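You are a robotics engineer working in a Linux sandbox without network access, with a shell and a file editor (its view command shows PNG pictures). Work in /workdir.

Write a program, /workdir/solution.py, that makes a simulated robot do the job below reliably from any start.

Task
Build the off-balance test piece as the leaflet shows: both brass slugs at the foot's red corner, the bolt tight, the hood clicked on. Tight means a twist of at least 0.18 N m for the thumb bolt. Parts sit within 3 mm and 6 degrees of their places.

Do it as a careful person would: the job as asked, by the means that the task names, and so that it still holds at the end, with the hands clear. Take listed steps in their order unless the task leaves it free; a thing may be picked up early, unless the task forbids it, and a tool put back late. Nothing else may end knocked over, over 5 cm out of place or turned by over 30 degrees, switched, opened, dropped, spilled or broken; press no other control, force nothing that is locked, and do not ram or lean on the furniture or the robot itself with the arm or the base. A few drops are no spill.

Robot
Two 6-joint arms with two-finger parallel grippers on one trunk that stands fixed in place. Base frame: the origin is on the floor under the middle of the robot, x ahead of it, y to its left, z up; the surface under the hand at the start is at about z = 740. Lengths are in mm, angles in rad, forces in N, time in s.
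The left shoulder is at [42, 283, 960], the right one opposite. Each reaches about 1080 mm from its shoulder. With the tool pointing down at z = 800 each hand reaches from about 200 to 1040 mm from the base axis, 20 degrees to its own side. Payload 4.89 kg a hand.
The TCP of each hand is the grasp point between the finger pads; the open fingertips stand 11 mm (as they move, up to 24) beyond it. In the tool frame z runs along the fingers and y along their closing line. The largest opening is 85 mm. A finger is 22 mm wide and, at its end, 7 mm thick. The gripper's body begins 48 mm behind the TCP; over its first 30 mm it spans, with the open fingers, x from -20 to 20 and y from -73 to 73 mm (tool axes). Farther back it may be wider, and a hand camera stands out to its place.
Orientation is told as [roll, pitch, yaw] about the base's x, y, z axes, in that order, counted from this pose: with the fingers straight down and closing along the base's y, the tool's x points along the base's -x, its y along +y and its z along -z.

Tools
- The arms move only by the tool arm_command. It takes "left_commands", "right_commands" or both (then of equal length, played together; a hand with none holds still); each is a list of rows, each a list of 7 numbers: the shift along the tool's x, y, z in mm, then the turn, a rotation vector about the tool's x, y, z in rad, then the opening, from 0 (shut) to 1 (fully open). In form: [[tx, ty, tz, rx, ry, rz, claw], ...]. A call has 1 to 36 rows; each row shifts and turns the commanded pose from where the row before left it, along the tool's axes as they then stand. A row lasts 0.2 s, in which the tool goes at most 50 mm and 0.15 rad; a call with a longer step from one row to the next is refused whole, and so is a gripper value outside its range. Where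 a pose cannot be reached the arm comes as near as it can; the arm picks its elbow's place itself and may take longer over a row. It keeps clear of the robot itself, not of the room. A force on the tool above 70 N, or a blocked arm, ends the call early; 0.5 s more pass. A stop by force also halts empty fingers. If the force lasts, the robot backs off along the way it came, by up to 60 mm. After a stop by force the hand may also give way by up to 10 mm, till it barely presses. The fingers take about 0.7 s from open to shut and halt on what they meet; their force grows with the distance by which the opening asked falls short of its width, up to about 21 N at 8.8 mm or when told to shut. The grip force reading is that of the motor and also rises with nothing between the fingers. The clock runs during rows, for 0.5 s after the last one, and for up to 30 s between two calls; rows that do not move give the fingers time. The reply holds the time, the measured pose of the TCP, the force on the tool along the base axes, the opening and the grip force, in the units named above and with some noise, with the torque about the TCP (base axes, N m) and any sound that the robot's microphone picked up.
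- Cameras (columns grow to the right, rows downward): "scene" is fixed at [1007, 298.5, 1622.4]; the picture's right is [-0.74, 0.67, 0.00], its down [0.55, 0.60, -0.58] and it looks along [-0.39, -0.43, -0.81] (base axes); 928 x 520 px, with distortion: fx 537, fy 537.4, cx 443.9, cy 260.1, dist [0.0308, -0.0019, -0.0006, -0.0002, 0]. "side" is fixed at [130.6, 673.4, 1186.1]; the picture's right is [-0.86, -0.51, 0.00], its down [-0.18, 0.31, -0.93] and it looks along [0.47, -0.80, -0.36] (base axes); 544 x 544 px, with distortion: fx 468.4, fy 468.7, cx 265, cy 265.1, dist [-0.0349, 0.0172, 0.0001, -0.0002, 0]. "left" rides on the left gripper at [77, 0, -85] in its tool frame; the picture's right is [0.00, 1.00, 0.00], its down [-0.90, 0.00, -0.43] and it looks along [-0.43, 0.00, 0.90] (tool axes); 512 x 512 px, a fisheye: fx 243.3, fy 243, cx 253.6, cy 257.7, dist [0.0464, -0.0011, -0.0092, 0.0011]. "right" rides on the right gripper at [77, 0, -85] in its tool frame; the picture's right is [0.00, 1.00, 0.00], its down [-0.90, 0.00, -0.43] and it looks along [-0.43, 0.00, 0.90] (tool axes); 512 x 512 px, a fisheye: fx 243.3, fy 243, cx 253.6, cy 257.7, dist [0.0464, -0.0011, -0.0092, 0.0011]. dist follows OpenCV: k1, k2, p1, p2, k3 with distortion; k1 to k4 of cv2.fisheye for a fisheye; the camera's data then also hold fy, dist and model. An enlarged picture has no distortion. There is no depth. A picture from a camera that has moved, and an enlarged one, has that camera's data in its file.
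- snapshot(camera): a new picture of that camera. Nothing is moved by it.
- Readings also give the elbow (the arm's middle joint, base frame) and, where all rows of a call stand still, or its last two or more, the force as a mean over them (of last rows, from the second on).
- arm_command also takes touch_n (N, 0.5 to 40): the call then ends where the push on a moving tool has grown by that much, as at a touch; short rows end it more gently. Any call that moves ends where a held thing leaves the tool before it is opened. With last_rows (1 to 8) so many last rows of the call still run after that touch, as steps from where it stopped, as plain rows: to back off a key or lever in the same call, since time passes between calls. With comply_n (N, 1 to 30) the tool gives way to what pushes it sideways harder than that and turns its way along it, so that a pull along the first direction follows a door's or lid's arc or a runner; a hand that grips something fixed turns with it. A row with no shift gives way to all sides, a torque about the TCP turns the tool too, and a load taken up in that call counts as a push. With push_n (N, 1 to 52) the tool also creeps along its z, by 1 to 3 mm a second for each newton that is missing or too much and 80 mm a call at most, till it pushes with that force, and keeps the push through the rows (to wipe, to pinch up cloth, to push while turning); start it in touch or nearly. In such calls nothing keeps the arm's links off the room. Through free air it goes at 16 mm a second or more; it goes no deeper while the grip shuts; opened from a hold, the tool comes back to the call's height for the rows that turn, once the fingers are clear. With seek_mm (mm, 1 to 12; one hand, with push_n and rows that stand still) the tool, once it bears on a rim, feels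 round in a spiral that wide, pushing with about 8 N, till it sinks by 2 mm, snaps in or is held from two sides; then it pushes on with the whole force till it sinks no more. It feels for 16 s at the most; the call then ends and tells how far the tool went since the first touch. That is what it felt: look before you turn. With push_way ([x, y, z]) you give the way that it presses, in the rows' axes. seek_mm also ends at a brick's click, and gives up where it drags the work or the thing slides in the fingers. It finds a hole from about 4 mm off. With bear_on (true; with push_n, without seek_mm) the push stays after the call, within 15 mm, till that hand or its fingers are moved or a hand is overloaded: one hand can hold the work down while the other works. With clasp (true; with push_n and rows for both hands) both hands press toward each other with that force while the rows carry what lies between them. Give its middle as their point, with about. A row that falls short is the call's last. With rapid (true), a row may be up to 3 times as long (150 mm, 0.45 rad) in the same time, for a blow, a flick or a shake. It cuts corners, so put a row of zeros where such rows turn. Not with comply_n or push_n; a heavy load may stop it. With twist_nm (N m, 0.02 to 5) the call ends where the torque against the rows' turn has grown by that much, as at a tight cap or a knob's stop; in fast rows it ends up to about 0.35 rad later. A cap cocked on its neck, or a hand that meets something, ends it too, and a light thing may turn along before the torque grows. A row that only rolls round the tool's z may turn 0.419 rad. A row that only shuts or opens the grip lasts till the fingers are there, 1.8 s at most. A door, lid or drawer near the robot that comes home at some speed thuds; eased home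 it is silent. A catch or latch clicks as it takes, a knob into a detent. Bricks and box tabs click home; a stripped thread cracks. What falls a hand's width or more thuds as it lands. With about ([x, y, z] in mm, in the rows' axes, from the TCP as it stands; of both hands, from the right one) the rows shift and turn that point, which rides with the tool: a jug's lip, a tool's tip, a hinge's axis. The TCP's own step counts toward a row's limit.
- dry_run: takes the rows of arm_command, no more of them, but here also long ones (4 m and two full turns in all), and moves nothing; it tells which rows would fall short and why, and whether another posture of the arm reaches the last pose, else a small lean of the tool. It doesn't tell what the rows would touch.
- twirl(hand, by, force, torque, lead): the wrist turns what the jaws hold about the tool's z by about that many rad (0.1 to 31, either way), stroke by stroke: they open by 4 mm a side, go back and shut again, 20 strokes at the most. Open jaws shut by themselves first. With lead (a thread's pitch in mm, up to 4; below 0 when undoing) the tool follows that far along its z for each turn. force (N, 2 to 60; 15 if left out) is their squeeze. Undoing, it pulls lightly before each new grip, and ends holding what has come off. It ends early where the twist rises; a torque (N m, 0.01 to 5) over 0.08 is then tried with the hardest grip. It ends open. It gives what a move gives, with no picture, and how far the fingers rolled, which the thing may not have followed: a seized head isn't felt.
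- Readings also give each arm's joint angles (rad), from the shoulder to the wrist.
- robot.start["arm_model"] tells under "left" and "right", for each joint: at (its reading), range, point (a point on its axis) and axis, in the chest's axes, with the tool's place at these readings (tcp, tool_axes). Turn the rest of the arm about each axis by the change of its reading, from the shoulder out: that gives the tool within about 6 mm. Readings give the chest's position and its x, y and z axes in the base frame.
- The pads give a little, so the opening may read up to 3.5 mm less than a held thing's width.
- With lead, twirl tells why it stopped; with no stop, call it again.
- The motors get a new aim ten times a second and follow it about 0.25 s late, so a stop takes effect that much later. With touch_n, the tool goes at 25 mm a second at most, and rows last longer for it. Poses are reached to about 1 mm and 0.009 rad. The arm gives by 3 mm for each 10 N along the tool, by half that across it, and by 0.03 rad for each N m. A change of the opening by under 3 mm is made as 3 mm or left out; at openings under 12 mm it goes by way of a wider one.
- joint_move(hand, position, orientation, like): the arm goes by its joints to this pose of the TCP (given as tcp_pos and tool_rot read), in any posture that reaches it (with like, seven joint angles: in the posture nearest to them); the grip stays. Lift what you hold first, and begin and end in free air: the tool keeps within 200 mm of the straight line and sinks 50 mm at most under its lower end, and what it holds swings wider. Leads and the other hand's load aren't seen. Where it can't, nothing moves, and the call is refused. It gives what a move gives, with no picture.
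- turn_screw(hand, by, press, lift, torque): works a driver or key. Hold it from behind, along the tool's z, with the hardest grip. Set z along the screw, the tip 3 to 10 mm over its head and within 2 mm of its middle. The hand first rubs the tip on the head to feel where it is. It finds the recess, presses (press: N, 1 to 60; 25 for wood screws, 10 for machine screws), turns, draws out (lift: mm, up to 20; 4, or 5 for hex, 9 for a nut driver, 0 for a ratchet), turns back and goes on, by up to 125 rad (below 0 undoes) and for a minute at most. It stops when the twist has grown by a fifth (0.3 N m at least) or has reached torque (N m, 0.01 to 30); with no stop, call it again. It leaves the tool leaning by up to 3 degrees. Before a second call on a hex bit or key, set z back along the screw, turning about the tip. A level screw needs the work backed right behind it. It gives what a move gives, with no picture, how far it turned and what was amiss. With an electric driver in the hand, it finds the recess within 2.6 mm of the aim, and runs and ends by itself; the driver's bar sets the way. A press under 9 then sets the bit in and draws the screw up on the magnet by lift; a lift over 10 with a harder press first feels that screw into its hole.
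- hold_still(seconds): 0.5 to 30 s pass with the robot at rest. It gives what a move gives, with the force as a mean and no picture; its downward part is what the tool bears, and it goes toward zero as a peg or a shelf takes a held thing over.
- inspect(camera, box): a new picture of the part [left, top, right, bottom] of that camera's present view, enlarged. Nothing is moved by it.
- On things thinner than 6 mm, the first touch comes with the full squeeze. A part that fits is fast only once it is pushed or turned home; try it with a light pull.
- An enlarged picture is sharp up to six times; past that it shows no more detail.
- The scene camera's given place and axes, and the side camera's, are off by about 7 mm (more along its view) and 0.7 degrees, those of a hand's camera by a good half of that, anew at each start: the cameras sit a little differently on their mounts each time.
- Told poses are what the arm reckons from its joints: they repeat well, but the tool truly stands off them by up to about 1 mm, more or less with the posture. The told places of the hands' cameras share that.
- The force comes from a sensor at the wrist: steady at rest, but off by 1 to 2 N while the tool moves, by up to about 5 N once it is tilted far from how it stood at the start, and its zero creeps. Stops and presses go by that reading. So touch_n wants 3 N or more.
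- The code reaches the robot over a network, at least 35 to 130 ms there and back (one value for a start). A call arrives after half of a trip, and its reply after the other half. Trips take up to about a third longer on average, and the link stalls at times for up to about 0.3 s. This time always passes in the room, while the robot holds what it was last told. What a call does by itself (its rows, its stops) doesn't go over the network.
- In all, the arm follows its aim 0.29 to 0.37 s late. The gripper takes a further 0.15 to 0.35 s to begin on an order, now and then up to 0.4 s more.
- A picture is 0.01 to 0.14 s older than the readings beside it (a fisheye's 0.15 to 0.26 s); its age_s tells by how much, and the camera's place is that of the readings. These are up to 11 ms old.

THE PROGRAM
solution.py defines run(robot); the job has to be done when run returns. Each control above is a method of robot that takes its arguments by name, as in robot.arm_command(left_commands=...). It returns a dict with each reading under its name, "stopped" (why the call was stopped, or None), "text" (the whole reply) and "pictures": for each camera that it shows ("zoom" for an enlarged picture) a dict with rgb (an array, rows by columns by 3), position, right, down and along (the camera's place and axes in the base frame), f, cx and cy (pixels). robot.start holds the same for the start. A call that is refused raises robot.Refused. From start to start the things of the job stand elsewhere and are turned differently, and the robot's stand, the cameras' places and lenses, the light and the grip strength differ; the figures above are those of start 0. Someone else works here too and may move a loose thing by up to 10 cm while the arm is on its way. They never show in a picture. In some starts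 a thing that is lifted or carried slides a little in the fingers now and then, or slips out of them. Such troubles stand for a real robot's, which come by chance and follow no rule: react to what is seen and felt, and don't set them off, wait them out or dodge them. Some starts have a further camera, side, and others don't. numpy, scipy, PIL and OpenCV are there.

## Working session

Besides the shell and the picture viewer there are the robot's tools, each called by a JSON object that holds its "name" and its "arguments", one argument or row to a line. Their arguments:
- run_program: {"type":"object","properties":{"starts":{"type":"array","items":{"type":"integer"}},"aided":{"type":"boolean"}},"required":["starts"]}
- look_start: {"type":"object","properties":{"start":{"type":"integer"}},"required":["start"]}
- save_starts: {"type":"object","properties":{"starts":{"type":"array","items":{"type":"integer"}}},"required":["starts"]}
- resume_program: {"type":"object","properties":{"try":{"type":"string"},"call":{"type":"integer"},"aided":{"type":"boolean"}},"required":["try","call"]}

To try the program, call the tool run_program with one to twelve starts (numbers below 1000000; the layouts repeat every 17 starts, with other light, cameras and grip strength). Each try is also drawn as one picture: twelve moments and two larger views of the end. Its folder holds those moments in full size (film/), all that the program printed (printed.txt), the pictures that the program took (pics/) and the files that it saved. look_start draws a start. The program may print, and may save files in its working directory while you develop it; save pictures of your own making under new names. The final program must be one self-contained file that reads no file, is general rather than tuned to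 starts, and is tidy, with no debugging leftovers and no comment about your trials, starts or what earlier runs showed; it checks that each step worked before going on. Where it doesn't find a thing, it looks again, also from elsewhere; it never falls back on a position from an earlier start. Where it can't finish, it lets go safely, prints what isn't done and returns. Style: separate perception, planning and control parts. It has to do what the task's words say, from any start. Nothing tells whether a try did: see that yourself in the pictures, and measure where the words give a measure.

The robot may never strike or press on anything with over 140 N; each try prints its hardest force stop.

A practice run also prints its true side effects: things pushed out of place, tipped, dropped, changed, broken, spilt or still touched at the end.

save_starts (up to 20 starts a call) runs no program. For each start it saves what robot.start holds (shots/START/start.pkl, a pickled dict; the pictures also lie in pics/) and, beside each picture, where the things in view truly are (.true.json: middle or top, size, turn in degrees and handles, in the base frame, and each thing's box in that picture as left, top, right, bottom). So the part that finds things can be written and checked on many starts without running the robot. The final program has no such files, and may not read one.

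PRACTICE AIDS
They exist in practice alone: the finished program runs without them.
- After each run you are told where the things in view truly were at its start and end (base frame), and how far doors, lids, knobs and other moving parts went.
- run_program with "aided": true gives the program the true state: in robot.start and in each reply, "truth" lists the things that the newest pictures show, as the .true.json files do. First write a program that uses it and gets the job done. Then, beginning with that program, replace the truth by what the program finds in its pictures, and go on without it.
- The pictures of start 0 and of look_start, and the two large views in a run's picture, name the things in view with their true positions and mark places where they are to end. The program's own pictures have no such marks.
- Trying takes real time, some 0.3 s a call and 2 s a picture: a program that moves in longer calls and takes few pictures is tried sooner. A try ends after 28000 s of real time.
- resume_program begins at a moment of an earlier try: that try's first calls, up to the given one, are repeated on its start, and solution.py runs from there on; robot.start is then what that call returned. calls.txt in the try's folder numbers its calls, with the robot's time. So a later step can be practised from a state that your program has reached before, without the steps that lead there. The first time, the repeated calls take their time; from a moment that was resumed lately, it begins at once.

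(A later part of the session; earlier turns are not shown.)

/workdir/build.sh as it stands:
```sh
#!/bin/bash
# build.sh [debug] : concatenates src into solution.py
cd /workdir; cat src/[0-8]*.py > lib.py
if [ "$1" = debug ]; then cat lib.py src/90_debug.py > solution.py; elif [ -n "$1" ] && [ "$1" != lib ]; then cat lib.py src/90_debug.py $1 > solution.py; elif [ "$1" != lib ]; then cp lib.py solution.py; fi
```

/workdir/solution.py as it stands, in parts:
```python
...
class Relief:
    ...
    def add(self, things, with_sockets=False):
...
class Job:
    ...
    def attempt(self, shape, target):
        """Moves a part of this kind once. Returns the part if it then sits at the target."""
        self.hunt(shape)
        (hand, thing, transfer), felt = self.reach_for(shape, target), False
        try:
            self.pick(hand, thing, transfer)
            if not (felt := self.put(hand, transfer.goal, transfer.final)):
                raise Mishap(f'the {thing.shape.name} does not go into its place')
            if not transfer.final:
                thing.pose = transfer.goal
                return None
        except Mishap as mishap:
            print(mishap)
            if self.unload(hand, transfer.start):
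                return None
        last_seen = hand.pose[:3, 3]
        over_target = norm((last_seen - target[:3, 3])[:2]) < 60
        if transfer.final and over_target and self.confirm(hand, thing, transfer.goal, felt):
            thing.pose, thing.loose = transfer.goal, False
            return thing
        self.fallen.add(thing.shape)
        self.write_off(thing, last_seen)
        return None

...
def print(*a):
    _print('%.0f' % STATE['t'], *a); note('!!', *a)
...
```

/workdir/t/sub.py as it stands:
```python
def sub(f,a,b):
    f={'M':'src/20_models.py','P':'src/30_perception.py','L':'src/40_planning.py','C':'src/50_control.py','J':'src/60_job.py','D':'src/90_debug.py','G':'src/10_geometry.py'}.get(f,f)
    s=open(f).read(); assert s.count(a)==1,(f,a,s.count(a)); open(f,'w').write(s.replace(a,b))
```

{"name": "run_program", "arguments": {
  "starts": [124,125,126,127,128,129,130,131,132,133,134,135],
  "aided": true
}}

```text
start 124: the program ran to its end; ended at 763 s after 259 calls; force stops 0; side effects: none; picture: runs/021_start124/film.png
truly, at the start (base frame, mm): brass slug middle [608.0, 67.0, 756.0], turned -55.0 degrees; aluminium slug middle [660.0, 307.0, 756.0], turned -92.0 degrees; aluminium slug middle [730.0, 200.0, 761.0], turned -90.0 degrees; brass slug middle [796.0, 140.0, 756.0], turned 48.0 degrees; green plastic slug middle [581.0, 160.0, 756.0], turned -16.0 degrees; green plastic slug middle [770.0, 65.0, 756.0], turned 134.0 degrees; slug carrier middle [773.0, -38.0, 759.0], turned 91.0 degrees; slug keeper middle [805.0, 276.0, 750.0], turned 64.0 degrees; six-sided sleeve middle [725.0, -343.0, 781.0], turned 67.0 degrees; end plate middle [902.0, -252.0, 751.0], turned -174.0 degrees; thumb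 bolt middle [743.0, -160.0, 748.0], turned 116.0 degrees; marker hood middle [531.0, -70.0, 753.0], turned -53.0 degrees; tennis ball middle [736.0, 406.0, 777.0], turned 92.0 degrees; small red dish middle [736.0, 406.0, 750.0], turned -88.0 degrees; test piece foot middle [695.0, 0.0, 762.0], turned -90.0 degrees
truly, at the end (base frame, mm): brass slug middle [695.0, -15.0, 776.0], turned -129.0 degrees; aluminium slug middle [708.0, 8.0, 776.0], turned -102.0 degrees; aluminium slug middle [682.0, 8.0, 776.0], turned -95.0 degrees; brass slug middle [695.0, -15.0, 813.0], turned -160.0 degrees; green plastic slug middle [708.0, 8.0, 813.0], turned 3.0 degrees; green plastic slug middle [682.0, 8.0, 813.0], turned 128.0 degrees; slug carrier middle [695.0, 0.0, 796.0], turned 150.0 degrees; slug keeper middle [695.0, 0.0, 824.0], turned -90.0 degrees; six-sided sleeve middle [695.0, 0.0, 799.0], turned 89.0 degrees; end plate middle [695.0, 0.0, 845.0], turned -151.0 degrees; thumb bolt middle [695.0, 0.0, 821.0], turned 168.0 degrees; marker hood middle [695.0, 0.0, 862.0], turned -91.0 degrees; tennis ball middle [736.0, 406.0, 777.0], turned 92.0 degrees; small red dish middle [736.0, 406.0, 750.0], turned -88.0 degrees
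404 injected drop of the keeper
763 The test piece is built.

start 125: the program ran to its end; ended at 799 s after 269 calls; force stops 0; side effects: none; picture: runs/021_start125/film.png
truly, at the start (base frame, mm): brass slug middle [590.0, 114.0, 756.0], turned 76.0 degrees; aluminium slug middle [557.0, 149.0, 756.0], turned -84.0 degrees; aluminium slug middle [730.0, 200.0, 761.0], turned -90.0 degrees; brass slug middle [730.0, 250.0, 761.0], turned -90.0 degrees; green plastic slug middle [589.0, 155.0, 756.0], turned 10.0 degrees; green plastic slug middle [730.0, 150.0, 761.0], turned -90.0 degrees; slug carrier middle [576.0, -23.0, 759.0], turned 11.0 degrees; slug keeper middle [815.0, 277.0, 750.0], turned 179.0 degrees; six-sided sleeve middle [616.0, -121.0, 781.0], turned 149.0 degrees; end plate middle [853.0, 89.0, 751.0], turned 8.0 degrees; thumb bolt middle [839.0, -4.0, 748.0], turned 140.0 degrees; marker hood middle [723.0, -269.0, 753.0], turned -75.0 degrees; tennis ball middle [587.0, 383.0, 777.0], turned 125.0 degrees; small red dish middle [587.0, 383.0, 750.0], turned -55.0 degrees; test piece foot middle [695.0, 0.0, 762.0], turned -90.0 degrees
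truly, at the end (base frame, mm): brass slug middle [694.0, -15.0, 776.0], turned 29.0 degrees; aluminium slug middle [708.0, 7.0, 776.0], turned -108.0 degrees; aluminium slug middle [682.0, 8.0, 776.0], turned -86.0 degrees; brass slug middle [694.0, -16.0, 813.0], turned -163.0 degrees; green plastic slug middle [708.0, 7.0, 813.0], turned 17.0 degrees; green plastic slug middle [682.0, 8.0, 813.0], turned -98.0 degrees; slug carrier middle [695.0, 0.0, 796.0], turned -91.0 degrees; slug keeper middle [695.0, 0.0, 824.0], turned 149.0 degrees; six-sided sleeve middle [695.0, 0.0, 799.0], turned 149.0 degrees; end plate middle [695.0, 0.0, 845.0], turned -32.0 degrees; thumb bolt middle [695.0, 0.0, 821.0], turned 55.0 degrees; marker hood middle [695.0, 0.0, 862.0], turned -92.0 degrees; tennis ball middle [587.0, 383.0, 777.0], turned 125.0 degrees; small red dish middle [587.0, 383.0, 750.0], turned -55.0 degrees
130 the aluminium slug is not where it was
231 injected drop of the carrier
734 injected drop of the hood
799 The test piece is built.

start 126: the program ran to its end; ended at 740 s after 256 calls; force stops 0; side effects: none; picture: runs/021_start126/film.png
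truly, at the start (base frame, mm): brass slug middle [558.0, 44.0, 756.0], turned -180.0 degrees; aluminium slug middle [475.0, 110.0, 756.0], turned 135.0 degrees; aluminium slug middle [839.0, -13.0, 756.0], turned -130.0 degrees; brass slug middle [773.0, 77.0, 756.0], turned -48.0 degrees; green plastic slug middle [630.0, 100.0, 761.0], turned -90.0 degrees; green plastic slug middle [717.0, 50.0, 756.0], turned 38.0 degrees; slug carrier middle [750.0, -111.0, 759.0], turned -37.0 degrees; slug keeper middle [753.0, -13.0, 750.0], turned -103.0 degrees; six-sided sleeve middle [581.0, -445.0, 781.0], turned -137.0 degrees; end plate middle [542.0, -111.0, 751.0], turned -108.0 degrees; thumb bolt middle [664.0, -236.0, 748.0], turned 150.0 degrees; marker hood middle [419.0, -262.0, 753.0], turned -173.0 degrees; tennis ball middle [762.0, 245.0, 777.0], turned 93.0 degrees; small red dish middle [762.0, 245.0, 750.0], turned -87.0 degrees; test piece foot middle [645.0, -100.0, 762.0], turned -90.0 degrees
truly, at the end (base frame, mm): brass slug middle [644.0, -115.0, 813.0], turned -112.0 degrees; aluminium slug middle [658.0, -92.0, 776.0], turned 119.0 degrees; aluminium slug middle [632.0, -93.0, 776.0], turned -133.0 degrees; brass slug middle [645.0, -115.0, 776.0], turned -140.0 degrees; green plastic slug middle [658.0, -93.0, 813.0], turned -122.0 degrees; green plastic slug middle [631.0, -92.0, 813.0], turned 55.0 degrees; slug carrier middle [645.0, -100.0, 796.0], turned -90.0 degrees; slug keeper middle [645.0, -100.0, 824.0], turned -90.0 degrees; six-sided sleeve middle [645.0, -100.0, 799.0], turned -90.0 degrees; end plate middle [645.0, -100.0, 845.0], turned -31.0 degrees; thumb bolt middle [645.0, -100.0, 821.0], turned 146.0 degrees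; marker hood middle [645.0, -100.0, 862.0], turned -91.0 degrees
465 injected drop of the end plate
740 The test piece is built.

start 127: the program ran to its end; ended at 748 s after 266 calls; force stops 0; side effects: none; picture: runs/021_start127/film.png
truly, at the start (base frame, mm): brass slug middle [461.0, -36.0, 756.0], turned 84.0 degrees; aluminium slug middle [376.0, 117.0, 756.0], turned 65.0 degrees; aluminium slug middle [630.0, 200.0, 761.0], turned -90.0 degrees; brass slug middle [630.0, 250.0, 761.0], turned -90.0 degrees; green plastic slug middle [580.0, 200.0, 761.0], turned -90.0 degrees; green plastic slug middle [731.0, 34.0, 756.0], turned -29.0 degrees; slug carrier middle [740.0, 283.0, 759.0], turned 37.0 degrees; slug keeper middle [747.0, 171.0, 750.0], turned 163.0 degrees; six-sided sleeve middle [729.0, -378.0, 781.0], turned -64.0 degrees; end plate middle [798.0, -4.0, 751.0], turned -20.0 degrees; thumb bolt middle [817.0, -243.0, 748.0], turned -49.0 degrees; marker hood middle [377.0, -162.0, 753.0], turned -42.0 degrees; test piece foot middle [595.0, 0.0, 762.0], turned -90.0 degrees; tennis ball middle [459.0, 349.0, 777.0], turned 70.0 degrees; small red dish middle [459.0, 349.0, 750.0], turned -110.0 degrees
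truly, at the end (base frame, mm): brass slug middle [595.0, -15.0, 813.0], turned 3.0 degrees; aluminium slug middle [582.0, 8.0, 776.0], turned 75.0 degrees; aluminium slug middle [608.0, 8.0, 776.0], turned -46.0 degrees; brass slug middle [595.0, -15.0, 776.0], turned -165.0 degrees; green plastic slug middle [582.0, 8.0, 813.0], turned -80.0 degrees; green plastic slug middle [608.0, 8.0, 813.0], turned -33.0 degrees; slug carrier middle [595.0, 0.0, 796.0], turned 30.0 degrees; slug keeper middle [595.0, 0.0, 824.0], turned 150.0 degrees; six-sided sleeve middle [595.0, 0.0, 799.0], turned -31.0 degrees; end plate middle [595.0, 0.0, 845.0], turned -31.0 degrees; thumb bolt middle [595.0, 0.0, 821.0], turned -75.0 degrees; marker hood middle [595.0, 0.0, 862.0], turned -91.0 degrees; tennis ball middle [459.0, 349.0, 777.0], turned 70.0 degrees; small red dish middle [459.0, 349.0, 750.0], turned -110.0 degrees
307 injected drop of the sleeve
381 injected drop of the end plate
748 The test piece is built.

start 128: the program ran to its end; ended at 816 s after 294 calls; force stops 0; side effects: none; picture: runs/021_start128/film.png
truly, at the start (base frame, mm): brass slug middle [562.0, -53.0, 756.0], turned 23.0 degrees; aluminium slug middle [510.0, 74.0, 756.0], turned -156.0 degrees; aluminium slug middle [680.0, 100.0, 761.0], turned -90.0 degrees; brass slug middle [680.0, 150.0, 761.0], turned -90.0 degrees; green plastic slug middle [565.0, 50.0, 756.0], turned -63.0 degrees; green plastic slug middle [602.0, -19.0, 756.0], turned -139.0 degrees; slug carrier middle [808.0, 6.0, 759.0], turned 2.0 degrees; slug keeper middle [856.0, 159.0, 750.0], turned 177.0 degrees; six-sided sleeve middle [890.0, -231.0, 781.0], turned -135.0 degrees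; end plate middle [774.0, -92.0, 751.0], turned 139.0 degrees; thumb bolt middle [697.0, -282.0, 748.0], turned 110.0 degrees; marker hood middle [523.0, -424.0, 753.0], turned -179.0 degrees; tennis ball middle [525.0, 271.0, 777.0], turned 99.0 degrees; small red dish middle [525.0, 271.0, 750.0], turned -81.0 degrees; test piece foot middle [645.0, -100.0, 762.0], turned -90.0 degrees
truly, at the end (base frame, mm): brass slug middle [645.0, -115.0, 776.0], turned 112.0 degrees; aluminium slug middle [659.0, -92.0, 776.0], turned -141.0 degrees; aluminium slug middle [632.0, -92.0, 776.0], turned -122.0 degrees; brass slug middle [645.0, -115.0, 813.0], turned -24.0 degrees; green plastic slug middle [659.0, -92.0, 813.0], turned -79.0 degrees; green plastic slug middle [632.0, -92.0, 813.0], turned -139.0 degrees; slug carrier middle [645.0, -100.0, 796.0], turned -90.0 degrees; slug keeper middle [645.0, -100.0, 824.0], turned 150.0 degrees; six-sided sleeve middle [645.0, -100.0, 799.0], turned -90.0 degrees; end plate middle [645.0, -100.0, 845.0], turned 89.0 degrees; thumb bolt middle [645.0, -100.0, 821.0], turned 146.0 degrees; marker hood middle [645.0, -100.0, 862.0], turned -91.0 degrees; tennis ball middle [525.0, 271.0, 777.0], turned 99.0 degrees; small red dish middle [525.0, 271.0, 750.0], turned -81.0 degrees
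747 injected drop of the hood
816 The test piece is built.

start 129: the program ran to its end; ended at 942 s after 336 calls; force stops 0; side effects: none; picture: runs/021_start129/film.png
truly, at the start (base frame, mm): brass slug middle [689.0, -82.0, 756.0], turned -56.0 degrees; aluminium slug middle [602.0, 119.0, 756.0], turned 129.0 degrees; aluminium slug middle [730.0, 50.0, 761.0], turned -90.0 degrees; brass slug middle [754.0, 127.0, 756.0], turned -101.0 degrees; green plastic slug middle [626.0, 28.0, 756.0], turned 60.0 degrees; green plastic slug middle [816.0, -105.0, 756.0], turned 94.0 degrees; slug carrier middle [777.0, -246.0, 759.0], turned -132.0 degrees; slug keeper middle [822.0, 74.0, 750.0], turned -131.0 degrees; six-sided sleeve middle [683.0, -550.0, 781.0], turned -7.0 degrees; end plate middle [680.0, -329.0, 751.0], turned -115.0 degrees; thumb bolt middle [763.0, -384.0, 748.0], turned -94.0 degrees; marker hood middle [636.0, -437.0, 753.0], turned 13.0 degrees; tennis ball middle [640.0, 219.0, 777.0], turned 91.0 degrees; small red dish middle [640.0, 219.0, 750.0], turned -89.0 degrees; test piece foot middle [695.0, -150.0, 762.0], turned -90.0 degrees
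truly, at the end (base frame, mm): brass slug middle [695.0, -166.0, 776.0], turned -6.0 degrees; aluminium slug middle [708.0, -143.0, 776.0], turned 124.0 degrees; aluminium slug middle [682.0, -143.0, 776.0], turned -90.0 degrees; brass slug middle [695.0, -165.0, 813.0], turned 164.0 degrees; green plastic slug middle [682.0, -142.0, 813.0], turned 50.0 degrees; green plastic slug middle [708.0, -142.0, 813.0], turned 74.0 degrees; slug carrier middle [695.0, -150.0, 796.0], turned -90.0 degrees; slug keeper middle [695.0, -150.0, 824.0], turned -90.0 degrees; six-sided sleeve middle [695.0, -150.0, 799.0], turned 29.0 degrees; end plate middle [695.0, -150.0, 845.0], turned -151.0 degrees; thumb bolt middle [695.0, -150.0, 821.0], turned 146.0 degrees; marker hood middle [695.0, -150.0, 862.0], turned -91.0 degrees
370 injected drop of the carrier
531 injected drop of the keeper
942 The test piece is built.

start 130: the program ran to its end; ended at 1201 s after 394 calls; force stops 0; side effects: none; picture: runs/021_start130/film.png
truly, at the start (base frame, mm): brass slug middle [436.0, 33.0, 756.0], turned -159.0 degrees; aluminium slug middle [600.0, 236.0, 756.0], turned -47.0 degrees; aluminium slug middle [726.0, 47.0, 756.0], turned -28.0 degrees; brass slug middle [788.0, 196.0, 756.0], turned 116.0 degrees; green plastic slug middle [630.0, 200.0, 761.0], turned -90.0 degrees; green plastic slug middle [813.0, 75.0, 756.0], turned 156.0 degrees; slug carrier middle [803.0, 302.0, 759.0], turned -53.0 degrees; slug keeper middle [875.0, 66.0, 750.0], turned 68.0 degrees; six-sided sleeve middle [684.0, -216.0, 781.0], turned -132.0 degrees; end plate middle [657.0, -112.0, 751.0], turned -142.0 degrees; thumb bolt middle [799.0, -26.0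, 748.0], turned 22.0 degrees; marker hood middle [720.0, -314.0, 753.0], turned 177.0 degrees; tennis ball middle [589.0, 372.0, 777.0], turned 77.0 degrees; small red dish middle [589.0, 372.0, 750.0], turned -103.0 degrees; test piece foot middle [645.0, 0.0, 762.0], turned -90.0 degrees
truly, at the end (base frame, mm): brass slug middle [645.0, -15.0, 813.0], turned 119.0 degrees; aluminium slug middle [659.0, 8.0, 776.0], turned -5.0 degrees; aluminium slug middle [632.0, 8.0, 776.0], turned -11.0 degrees; brass slug middle [645.0, -15.0, 776.0], turned 43.0 degrees; green plastic slug middle [659.0, 8.0, 813.0], turned -118.0 degrees; green plastic slug middle [632.0, 8.0, 813.0], turned 101.0 degrees; slug carrier middle [645.0, 0.0, 796.0], turned 30.0 degrees; slug keeper middle [645.0, 0.0, 824.0], turned 30.0 degrees; six-sided sleeve middle [646.0, 0.0, 799.0], turned -150.0 degrees; end plate middle [646.0, 0.0, 845.0], turned -150.0 degrees; thumb bolt middle [645.0, 0.0, 821.0], turned 164.0 degrees; marker hood middle [646.0, 0.0, 862.0], turned -90.0 degrees; tennis ball middle [589.0, 372.0, 777.0], turned 77.0 degrees; small red dish middle [589.0, 372.0, 750.0], turned -103.0 degrees
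209 injected drop of the carrier
304 the carrier has slipped out of the fingers
387 the carrier has slipped out of the fingers
458 the green slug has slipped out of the fingers
546 the green slug has slipped out of the fingers
634 the brass slug has slipped out of the fingers
742 injected drop of the keeper
899 injected drop of the sleeve
1201 The test piece is built.

start 131: the program ran to its end; ended at 832 s after 274 calls; force stops 0; side effects: none; picture: runs/021_start131/film.png
truly, at the start (base frame, mm): brass slug middle [647.0, -52.0, 756.0], turned -93.0 degrees; aluminium slug middle [503.0, 207.0, 756.0], turned -11.0 degrees; aluminium slug middle [716.0, 8.0, 756.0], turned -161.0 degrees; brass slug middle [712.0, 179.0, 756.0], turned -9.0 degrees; green plastic slug middle [451.0, 197.0, 756.0], turned 79.0 degrees; green plastic slug middle [562.0, 25.0, 747.0], turned -89.0 degrees; slug carrier middle [748.0, -155.0, 759.0], turned -139.0 degrees; slug keeper middle [779.0, 119.0, 750.0], turned -55.0 degrees; six-sided sleeve middle [517.0, -159.0, 781.0], turned -45.0 degrees; end plate middle [577.0, -410.0, 751.0], turned 23.0 degrees; thumb bolt middle [702.0, -247.0, 751.0], turned -11.0 degrees; marker hood middle [402.0, -191.0, 753.0], turned -92.0 degrees; test piece foot middle [545.0, -50.0, 762.0], turned -90.0 degrees; tennis ball middle [421.0, 326.0, 777.0], turned 94.0 degrees; small red dish middle [421.0, 326.0, 750.0], turned -86.0 degrees; test piece leaflet middle [962.0, -48.0, 873.0], turned -90.0 degrees
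truly, at the end (base frame, mm): brass slug middle [545.0, -65.0, 813.0], turned -8.0 degrees; aluminium slug middle [532.0, -42.0, 776.0], turned -21.0 degrees; aluminium slug middle [559.0, -43.0, 776.0], turned -135.0 degrees; brass slug middle [545.0, -65.0, 776.0], turned -81.0 degrees; green plastic slug middle [559.0, -43.0, 813.0], turned 55.0 degrees; green plastic slug middle [532.0, -42.0, 813.0], turned 27.0 degrees; slug carrier middle [545.0, -50.0, 796.0], turned -91.0 degrees; slug keeper middle [545.0, -50.0, 824.0], turned -91.0 degrees; six-sided sleeve middle [545.0, -50.0, 799.0], turned -32.0 degrees; end plate middle [545.0, -50.0, 845.0], turned 28.0 degrees; thumb bolt middle [545.0, -50.0, 821.0], turned 11.0 degrees; marker hood middle [545.0, -50.0, 862.0], turned -92.0 degrees; tennis ball middle [421.0, 326.0, 777.0], turned 94.0 degrees; small red dish middle [421.0, 326.0, 750.0], turned -86.0 degrees
427 injected drop of the end plate
504 injected drop of the bolt
765 injected drop of the hood
832 The test piece is built.

start 132: the program ran to its end; ended at 1126 s after 367 calls; force stops 0; side effects: none; picture: runs/021_start132/film.png
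truly, at the start (base frame, mm): brass slug middle [439.0, 1.0, 756.0], turned -108.0 degrees; aluminium slug middle [498.0, 114.0, 756.0], turned 177.0 degrees; aluminium slug middle [630.0, 150.0, 761.0], turned -90.0 degrees; brass slug middle [746.0, 81.0, 756.0], turned 168.0 degrees; green plastic slug middle [580.0, 150.0, 761.0], turned -90.0 degrees; green plastic slug middle [495.0, 25.0, 756.0], turned -172.0 degrees; slug carrier middle [468.0, -80.0, 759.0], turned 70.0 degrees; slug keeper middle [691.0, -3.0, 750.0], turned 81.0 degrees; six-sided sleeve middle [754.0, -99.0, 781.0], turned -140.0 degrees; end plate middle [560.0, -218.0, 751.0], turned 65.0 degrees; thumb bolt middle [651.0, -301.0, 748.0], turned -122.0 degrees; marker hood middle [509.0, -351.0, 753.0], turned 178.0 degrees; tennis ball middle [672.0, 310.0, 777.0], turned 72.0 degrees; small red dish middle [672.0, 310.0, 750.0], turned -108.0 degrees; test piece foot middle [595.0, -50.0, 762.0], turned -90.0 degrees
truly, at the end (base frame, mm): brass slug middle [595.0, -65.0, 813.0], turned -10.0 degrees; aluminium slug middle [609.0, -42.0, 776.0], turned -152.0 degrees; aluminium slug middle [582.0, -42.0, 776.0], turned -57.0 degrees; brass slug middle [595.0, -65.0, 776.0], turned 86.0 degrees; green plastic slug middle [582.0, -42.0, 813.0], turned -99.0 degrees; green plastic slug middle [608.0, -42.0, 813.0], turned -124.0 degrees; slug carrier middle [595.0, -50.0, 796.0], turned 30.0 degrees; slug keeper middle [595.0, -50.0, 824.0], turned 30.0 degrees; six-sided sleeve middle [596.0, -49.0, 799.0], turned -90.0 degrees; end plate middle [596.0, -50.0, 845.0], turned 29.0 degrees; thumb bolt middle [595.0, -50.0, 821.0], turned 161.0 degrees; marker hood middle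 [596.0, -50.0, 862.0], turned -91.0 degrees; tennis ball middle [672.0, 310.0, 777.0], turned 72.0 degrees; small red dish middle [672.0, 310.0, 750.0], turned -108.0 degrees
158 the aluminium slug has slipped out of the fingers
229 the aluminium slug has slipped out of the fingers
279 the aluminium slug has slipped out of the fingers
354 the aluminium slug has slipped out of the fingers
609 injected drop of the keeper
797 injected drop of the end plate
1063 injected drop of the hood
1126 The test piece is built.

start 133: the program ran to its end; ended at 982 s after 319 calls; force stops 0; side effects: none; picture: runs/021_start133/film.png
truly, at the start (base frame, mm): brass slug middle [651.0, -11.0, 756.0], turned 154.0 degrees; aluminium slug middle [490.0, 140.0, 756.0], turned 41.0 degrees; aluminium slug middle [730.0, 50.0, 761.0], turned -90.0 degrees; brass slug middle [848.0, 112.0, 756.0], turned -134.0 degrees; green plastic slug middle [546.0, 2.0, 756.0], turned -160.0 degrees; green plastic slug middle [730.0, 0.0, 761.0], turned -90.0 degrees; slug carrier middle [842.0, -48.0, 759.0], turned 46.0 degrees; slug keeper middle [941.0, -33.0, 750.0], turned 86.0 degrees; six-sided sleeve middle [769.0, -413.0, 781.0], turned -133.0 degrees; end plate middle [808.0, -156.0, 751.0], turned 134.0 degrees; thumb bolt middle [918.0, -339.0, 748.0], turned 35.0 degrees; marker hood middle [612.0, -379.0, 753.0], turned 37.0 degrees; test piece foot middle [695.0, -150.0, 762.0], turned -90.0 degrees; tennis ball middle [805.0, 205.0, 777.0], turned 82.0 degrees; small red dish middle [805.0, 205.0, 750.0], turned -98.0 degrees
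truly, at the end (base frame, mm): brass slug middle [695.0, -165.0, 813.0], turned -130.0 degrees; aluminium slug middle [708.0, -143.0, 776.0], turned 56.0 degrees; aluminium slug middle [682.0, -142.0, 776.0], turned -96.0 degrees; brass slug middle [695.0, -165.0, 776.0], turned 154.0 degrees; green plastic slug middle [708.0, -142.0, 813.0], turned -117.0 degrees; green plastic slug middle [682.0, -142.0, 813.0], turned -95.0 degrees; slug carrier middle [695.0, -150.0, 796.0], turned -90.0 degrees; slug keeper middle [695.0, -150.0, 824.0], turned 30.0 degrees; six-sided sleeve middle [695.0, -150.0, 799.0], turned 29.0 degrees; end plate middle [695.0, -150.0, 845.0], turned -151.0 degrees; thumb bolt middle [695.0, -150.0, 821.0], turned 110.0 degrees; marker hood middle [695.0, -150.0, 862.0], turned -91.0 degrees
225 injected drop of the carrier
334 the carrier has slipped out of the fingers
530 injected drop of the sleeve
586 the sleeve has slipped out of the fingers
721 injected drop of the bolt
982 The test piece is built.

start 134: the program ran to its end; ended at 969 s after 335 calls; force stops 0; side effects: none; picture: runs/021_start134/film.png
truly, at the start (base frame, mm): brass slug middle [407.0, 101.0, 756.0], turned -137.0 degrees; aluminium slug middle [445.0, 155.0, 756.0], turned 170.0 degrees; aluminium slug middle [630.0, 200.0, 761.0], turned -90.0 degrees; brass slug middle [630.0, 250.0, 761.0], turned -90.0 degrees; green plastic slug middle [430.0, 198.0, 756.0], turned -127.0 degrees; green plastic slug middle [630.0, 150.0, 761.0], turned -90.0 degrees; slug carrier middle [647.0, -109.0, 759.0], turned 98.0 degrees; slug keeper middle [755.0, 110.0, 750.0], turned -155.0 degrees; six-sided sleeve middle [732.0, -423.0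, 781.0], turned -5.0 degrees; end plate middle [494.0, -54.0, 751.0], turned 65.0 degrees; thumb bolt middle [559.0, -205.0, 748.0], turned -142.0 degrees; marker hood middle [453.0, -204.0, 753.0], turned -56.0 degrees; tennis ball middle [595.0, 384.0, 777.0], turned 53.0 degrees; small red dish middle [595.0, 384.0, 750.0], turned -127.0 degrees; test piece foot middle [595.0, 0.0, 762.0], turned -90.0 degrees; test piece leaflet middle [987.0, -36.0, 873.0], turned -92.0 degrees
truly, at the end (base frame, mm): brass slug middle [595.0, -15.0, 813.0], turned 149.0 degrees; aluminium slug middle [609.0, 8.0, 776.0], turned -147.0 degrees; aluminium slug middle [582.0, 8.0, 776.0], turned -74.0 degrees; brass slug middle [595.0, -15.0, 776.0], turned -161.0 degrees; green plastic slug middle [608.0, 8.0, 813.0], turned -163.0 degrees; green plastic slug middle [582.0, 8.0, 813.0], turned -68.0 degrees; slug carrier middle [595.0, 0.0, 796.0], turned 149.0 degrees; slug keeper middle [595.0, 0.0, 824.0], turned -91.0 degrees; six-sided sleeve middle [595.0, 0.0, 799.0], turned 89.0 degrees; end plate middle [595.0, 0.0, 845.0], turned 29.0 degrees; thumb bolt middle [595.0, 0.0, 821.0], turned 18.0 degrees; marker hood middle [595.0, 0.0, 862.0], turned -91.0 degrees; tennis ball middle [595.0, 384.0, 777.0], turned 53.0 degrees; small red dish middle [595.0, 384.0, 750.0], turned -127.0 degrees
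212 injected drop of the carrier
346 the sleeve has slipped out of the fingers
550 injected drop of the end plate
816 injected drop of the hood
852 the hood is not where it was
969 The test piece is built.

start 135: the program ran to its end; ended at 953 s after 321 calls; force stops 0; side effects: none; picture: runs/021_start135/film.png
truly, at the start (base frame, mm): brass slug middle [575.0, -74.0, 756.0], turned -168.0 degrees; aluminium slug middle [674.0, 182.0, 756.0], turned 84.0 degrees; aluminium slug middle [889.0, 46.0, 756.0], turned 173.0 degrees; brass slug middle [870.0, 141.0, 756.0], turned 99.0 degrees; green plastic slug middle [612.0, 157.0, 756.0], turned 110.0 degrees; green plastic slug middle [829.0, 18.0, 756.0], turned -7.0 degrees; slug carrier middle [871.0, -46.0, 759.0], turned 21.0 degrees; slug keeper middle [589.0, 17.0, 750.0], turned 115.0 degrees; six-sided sleeve middle [799.0, -384.0, 781.0], turned -119.0 degrees; end plate middle [725.0, -269.0, 751.0], turned -22.0 degrees; thumb bolt middle [844.0, -145.0, 748.0], turned 96.0 degrees; marker hood middle [650.0, -353.0, 753.0], turned -4.0 degrees; tennis ball middle [565.0, 245.0, 777.0], turned 90.0 degrees; small red dish middle [565.0, 245.0, 750.0], turned -90.0 degrees; test piece foot middle [695.0, -100.0, 762.0], turned -90.0 degrees
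truly, at the end (base frame, mm): brass slug middle [695.0, -115.0, 813.0], turned -72.0 degrees; aluminium slug middle [708.0, -93.0, 776.0], turned 124.0 degrees; aluminium slug middle [682.0, -93.0, 776.0], turned -164.0 degrees; brass slug middle [695.0, -116.0, 776.0], turned 17.0 degrees; green plastic slug middle [708.0, -93.0, 813.0], turned 93.0 degrees; green plastic slug middle [682.0, -93.0, 813.0], turned 12.0 degrees; slug carrier middle [695.0, -100.0, 796.0], turned 30.0 degrees; slug keeper middle [695.0, -100.0, 824.0], turned 150.0 degrees; six-sided sleeve middle [695.0, -100.0, 799.0], turned -91.0 degrees; end plate middle [695.0, -100.0, 845.0], turned -31.0 degrees; thumb bolt middle [695.0, -100.0, 821.0], turned 131.0 degrees; marker hood middle [695.0, -100.0, 862.0], turned -91.0 degrees; tennis ball middle [565.0, 245.0, 777.0], turned 90.0 degrees; small red dish middle [565.0, 245.0, 750.0], turned -90.0 degrees
339 injected drop of the keeper
487 injected drop of the sleeve
804 injected drop of the hood
953 The test piece is built.
```

```bash
cd /workdir && for s in 124 126 127 128 129; do echo "--- $s"; grep -A70 'INJECT mislabel' runs/021_start$s/log.txt | grep -E 'INJECT|PLAN|SITS|STEP|REFINE|!!' | cut -c1-110 | head -13; done; cat t/chk.py
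```

```text
--- 124
  97.5 INJECT mislabel [795.4 139.5 756. ]
  97.5 ==== STEP aluminium slug
  97.5 PLAN aluminium slug [795.4 139.5 756. ] left final w 14 tilts 0 0 q7 [-63.8   7.3]
 131.2 REFINE brass slug 0.71 [ 0.9  0.2 -0.  -0.  -0.   9.7] tilt 0.0
 131.2 PLAN aluminium slug [796.4 139.7 756. ] left final w 14 tilts 0 0 q7 [-69.2   7.3]
 149.0 SITS False aluminium slug 0.00 [ 67.   5. 100.] [-0.5  0.  -0.5  0.2  0.3  0.7]
 159.3 SITS False aluminium slug 0.00 [ 56.   3. 100.] [-0.4 -0.  -0.7  0.2 -0.  -0. ]
 177.6 PLAN brass slug [707.5   7.3 776. ] right table [ 630. -150.  740.] w 14 tilts 0 0 q7 [-23.6 -13.1]
 198.9 REFINE brass slug 0.67 [ 0.7  0.4 -0.   0.   0.   1.1] tilt 0.0
 198.9 PLAN brass slug [708.1   7.7 776. ] right table [ 630. -150.  740.] w 14 tilts 0 0 q7 [-22.5 -13.1]
 217.7 PLAN aluminium slug [660.1 307.2 756. ] left final w 14 tilts 0 0 q7 [-2.5  7.3]
 226.7 REFINE aluminium slug 0.63 [ 1.   0.3 -0.  -0.  -0.   9.1] tilt 0.0
 226.7 PLAN aluminium slug [661.2 307.5 756. ] left final w 14 tilts 0 0 q7 [-8.4  7.3]
--- 126
  94.6 INJECT mislabel [716.7  49.3 756. ]
  94.6 ==== STEP aluminium slug
  94.6 PLAN aluminium slug [716.7  49.3 756. ] right final w 14 tilts 0 0 q7 [-26.3  -2.4]
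 135.6 REFINE green slug 0.67 [ 0.3  0.2 -0.   0.  -0.   0.8] tilt 0.0
 135.6 PLAN aluminium slug [717.   49.5 756. ] right final w 14 tilts 0 0 q7 [-25.5  -2.4]
 152.1 SITS False aluminium slug 0.00 [ 66.   5. 100.] [-0.1 -0.4 -0.4 -0.1  0.3  0.2]
 168.0 SITS False aluminium slug 0.00 [ 56.   2. 100.] [ 0.2 -0.3 -0.4  0.4 -0.2  1. ]
 188.8 PLAN green slug [658.2 -93.5 776. ] right table [470. -10. 740.] w 14 tilts 0 0 q7 [27.7 -1.6]
 206.3 REFINE green slug 0.66 [-0.2  0.1 -0.  -0.   0.   4.2] tilt 0.0
 206.3 PLAN green slug [658.  -93.4 776. ] right table [470. -10. 740.] w 14 tilts 0 0 q7 [31.9 -1.6]
 224.4 PLAN aluminium slug [477.4 106.9 756. ] right final w 14 tilts 0 0 q7 [-10.3  -2.4]
 227.2 REFINE aluminium slug 0.68 [-2.8  2.5 -0.   0.  -0.   0.9] tilt 0.0
 227.2 PLAN aluminium slug [474.7 109.4 756. ] right final w 14 tilts 0 0 q7 [-9.7 -2.4]
--- 127
--- 128
 232.8 INJECT mislabel [679.4 149.3 761. ]
 232.8 ==== STEP green slug
 232.8 PLAN green slug [679.4 149.3 761. ] left final w 14 tilts 0 0 q7 [11.8  0.7]
 242.1 REFINE brass slug 0.57 [ 0.7  0.6 -0.   0.   0.   6.6] tilt 0.0
 242.1 PLAN green slug [680.2 149.8 761. ] left final w 14 tilts 0 0 q7 [18.4  0.7]
 259.1 SITS False green slug 0.00 [ 68.  38. 100.] [-0.4 -0.2 -0.1  0.1  0.3  0.2]
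 268.8 SITS False green slug 0.00 [ 62.  41. 100.] [-0.4 -0.  -0.1  0.3 -0.1  0.4]
 281.4 PLAN brass slug [657.5 -92.3 812.6] right table [510. -80. 740.] w 14 tilts 0 0 q7 [-17.7   6.7]
 297.9 REFINE brass slug 0.71 [ 0.2 -0.1  0.   0.   0.  -4.1] tilt 0.0
 297.9 PLAN brass slug [657.8 -92.4 812.6] right table [510. -80. 740.] w 14 tilts 0 0 q7 [-21.8   6.7]
 315.9 PLAN green slug [565.1  50.7 756. ] right final w 14 tilts 0 0 q7 [-3.3 -2.4]
 318.9 REFINE green slug 0.73 [ -0.1  -0.5  -0.   -0.   -0.  -11.4] tilt 0.0
 318.9 PLAN green slug [565.   50.2 756. ] right final w 14 tilts 0 0 q7 [ 0.3 -2.4]
--- 129
 172.9 INJECT mislabel [625.7  27.1 756. ]
 172.9 ==== STEP brass slug
 172.9 PLAN brass slug [625.7  27.1 756. ] right final w 14 tilts 0 0 q7 [-13.3  79.4]
 176.1 REFINE green slug 0.72 [ -0.3   0.2  -0.    0.   -0.  -10.3] tilt 0.0
 176.1 PLAN brass slug [625.4  27.4 756. ] right final w 14 tilts 0 0 q7 [-8.6 79.4]
 194.3 SITS False brass slug 0.00 [ 68.   5. 100.] [ 0.4 -0.5 -0.3 -0.1  0.1 -0.3]
 212.2 SITS False brass slug 0.00 [ 62.   5. 100.] [ 0.1 -0.5  0.1 -0.2 -0.1  0.5]
 292.5 PLAN green slug [ 694.2 -166.   776. ] right table [ 550. -170.  740.] w 14 tilts 0 0 q7 [ 65.2 -13.1]
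# usage: chk.py RUNPREFIX : summary of logs
import sys,glob,re
for d in sorted(glob.glob('/workdir/runs/%s_start*'%sys.argv[1])):
    print(d.split('/')[-1], '|'.join(l.strip() for l in open(d+'/printed.txt'))[:300])
```

```bash
cd /workdir && for s in runs/021_start*; do echo "$(basename $s) $(grep -B1 TWIST $s/log.txt | grep -oE "Tz [-0-9.]+|TWIST.*" | tr '\n' ' ')"; done; PYTHONPATH=$PYTHONPATH:t python3 - <<'E'
from sub import sub
sub('J',"""            return thing
        self.fallen.add(thing.shape)""","""            return thing
        if felt:
            print(f'the {thing.shape.name} is not to be seen in its place')
        self.fallen.add(thing.shape)""")
E
./build.sh && awk 'length>120' solution.py; grep -nE "open\(|pickle|truth|CONVINCING" solution.py; md5sum solution.py; rm -rf src_021; cp -r src src_021
```

```text
021_start124 Tz -0.03 TWIST 0.29 True grip 37.3 
021_start125 Tz -0.07 TWIST 0.29 True grip 31.1 
021_start126 Tz -0.06 TWIST 0.29 True grip 35.8 
021_start127 Tz -0.07 TWIST 0.29 True grip 31.2 
021_start128 Tz -0.02 TWIST 0.29 True grip 41.5 
021_start129 Tz -0.04 TWIST 0.29 True grip 36.7 
021_start130 Tz -0.02 TWIST 0.29 True grip 41.8 
021_start131 Tz -0.03 TWIST 0.29 True grip 38.7 
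021_start132 Tz -0.02 TWIST 0.29 True grip 36.7 
021_start133 Tz -0.04 TWIST 0.29 True grip 35.0 
021_start134 Tz -0.02 TWIST 0.29 True grip 42.9 
021_start135 Tz -0.03 TWIST 0.29 True grip 41.8 
86258751135c6eabec83720a56dd761b  solution.py
```

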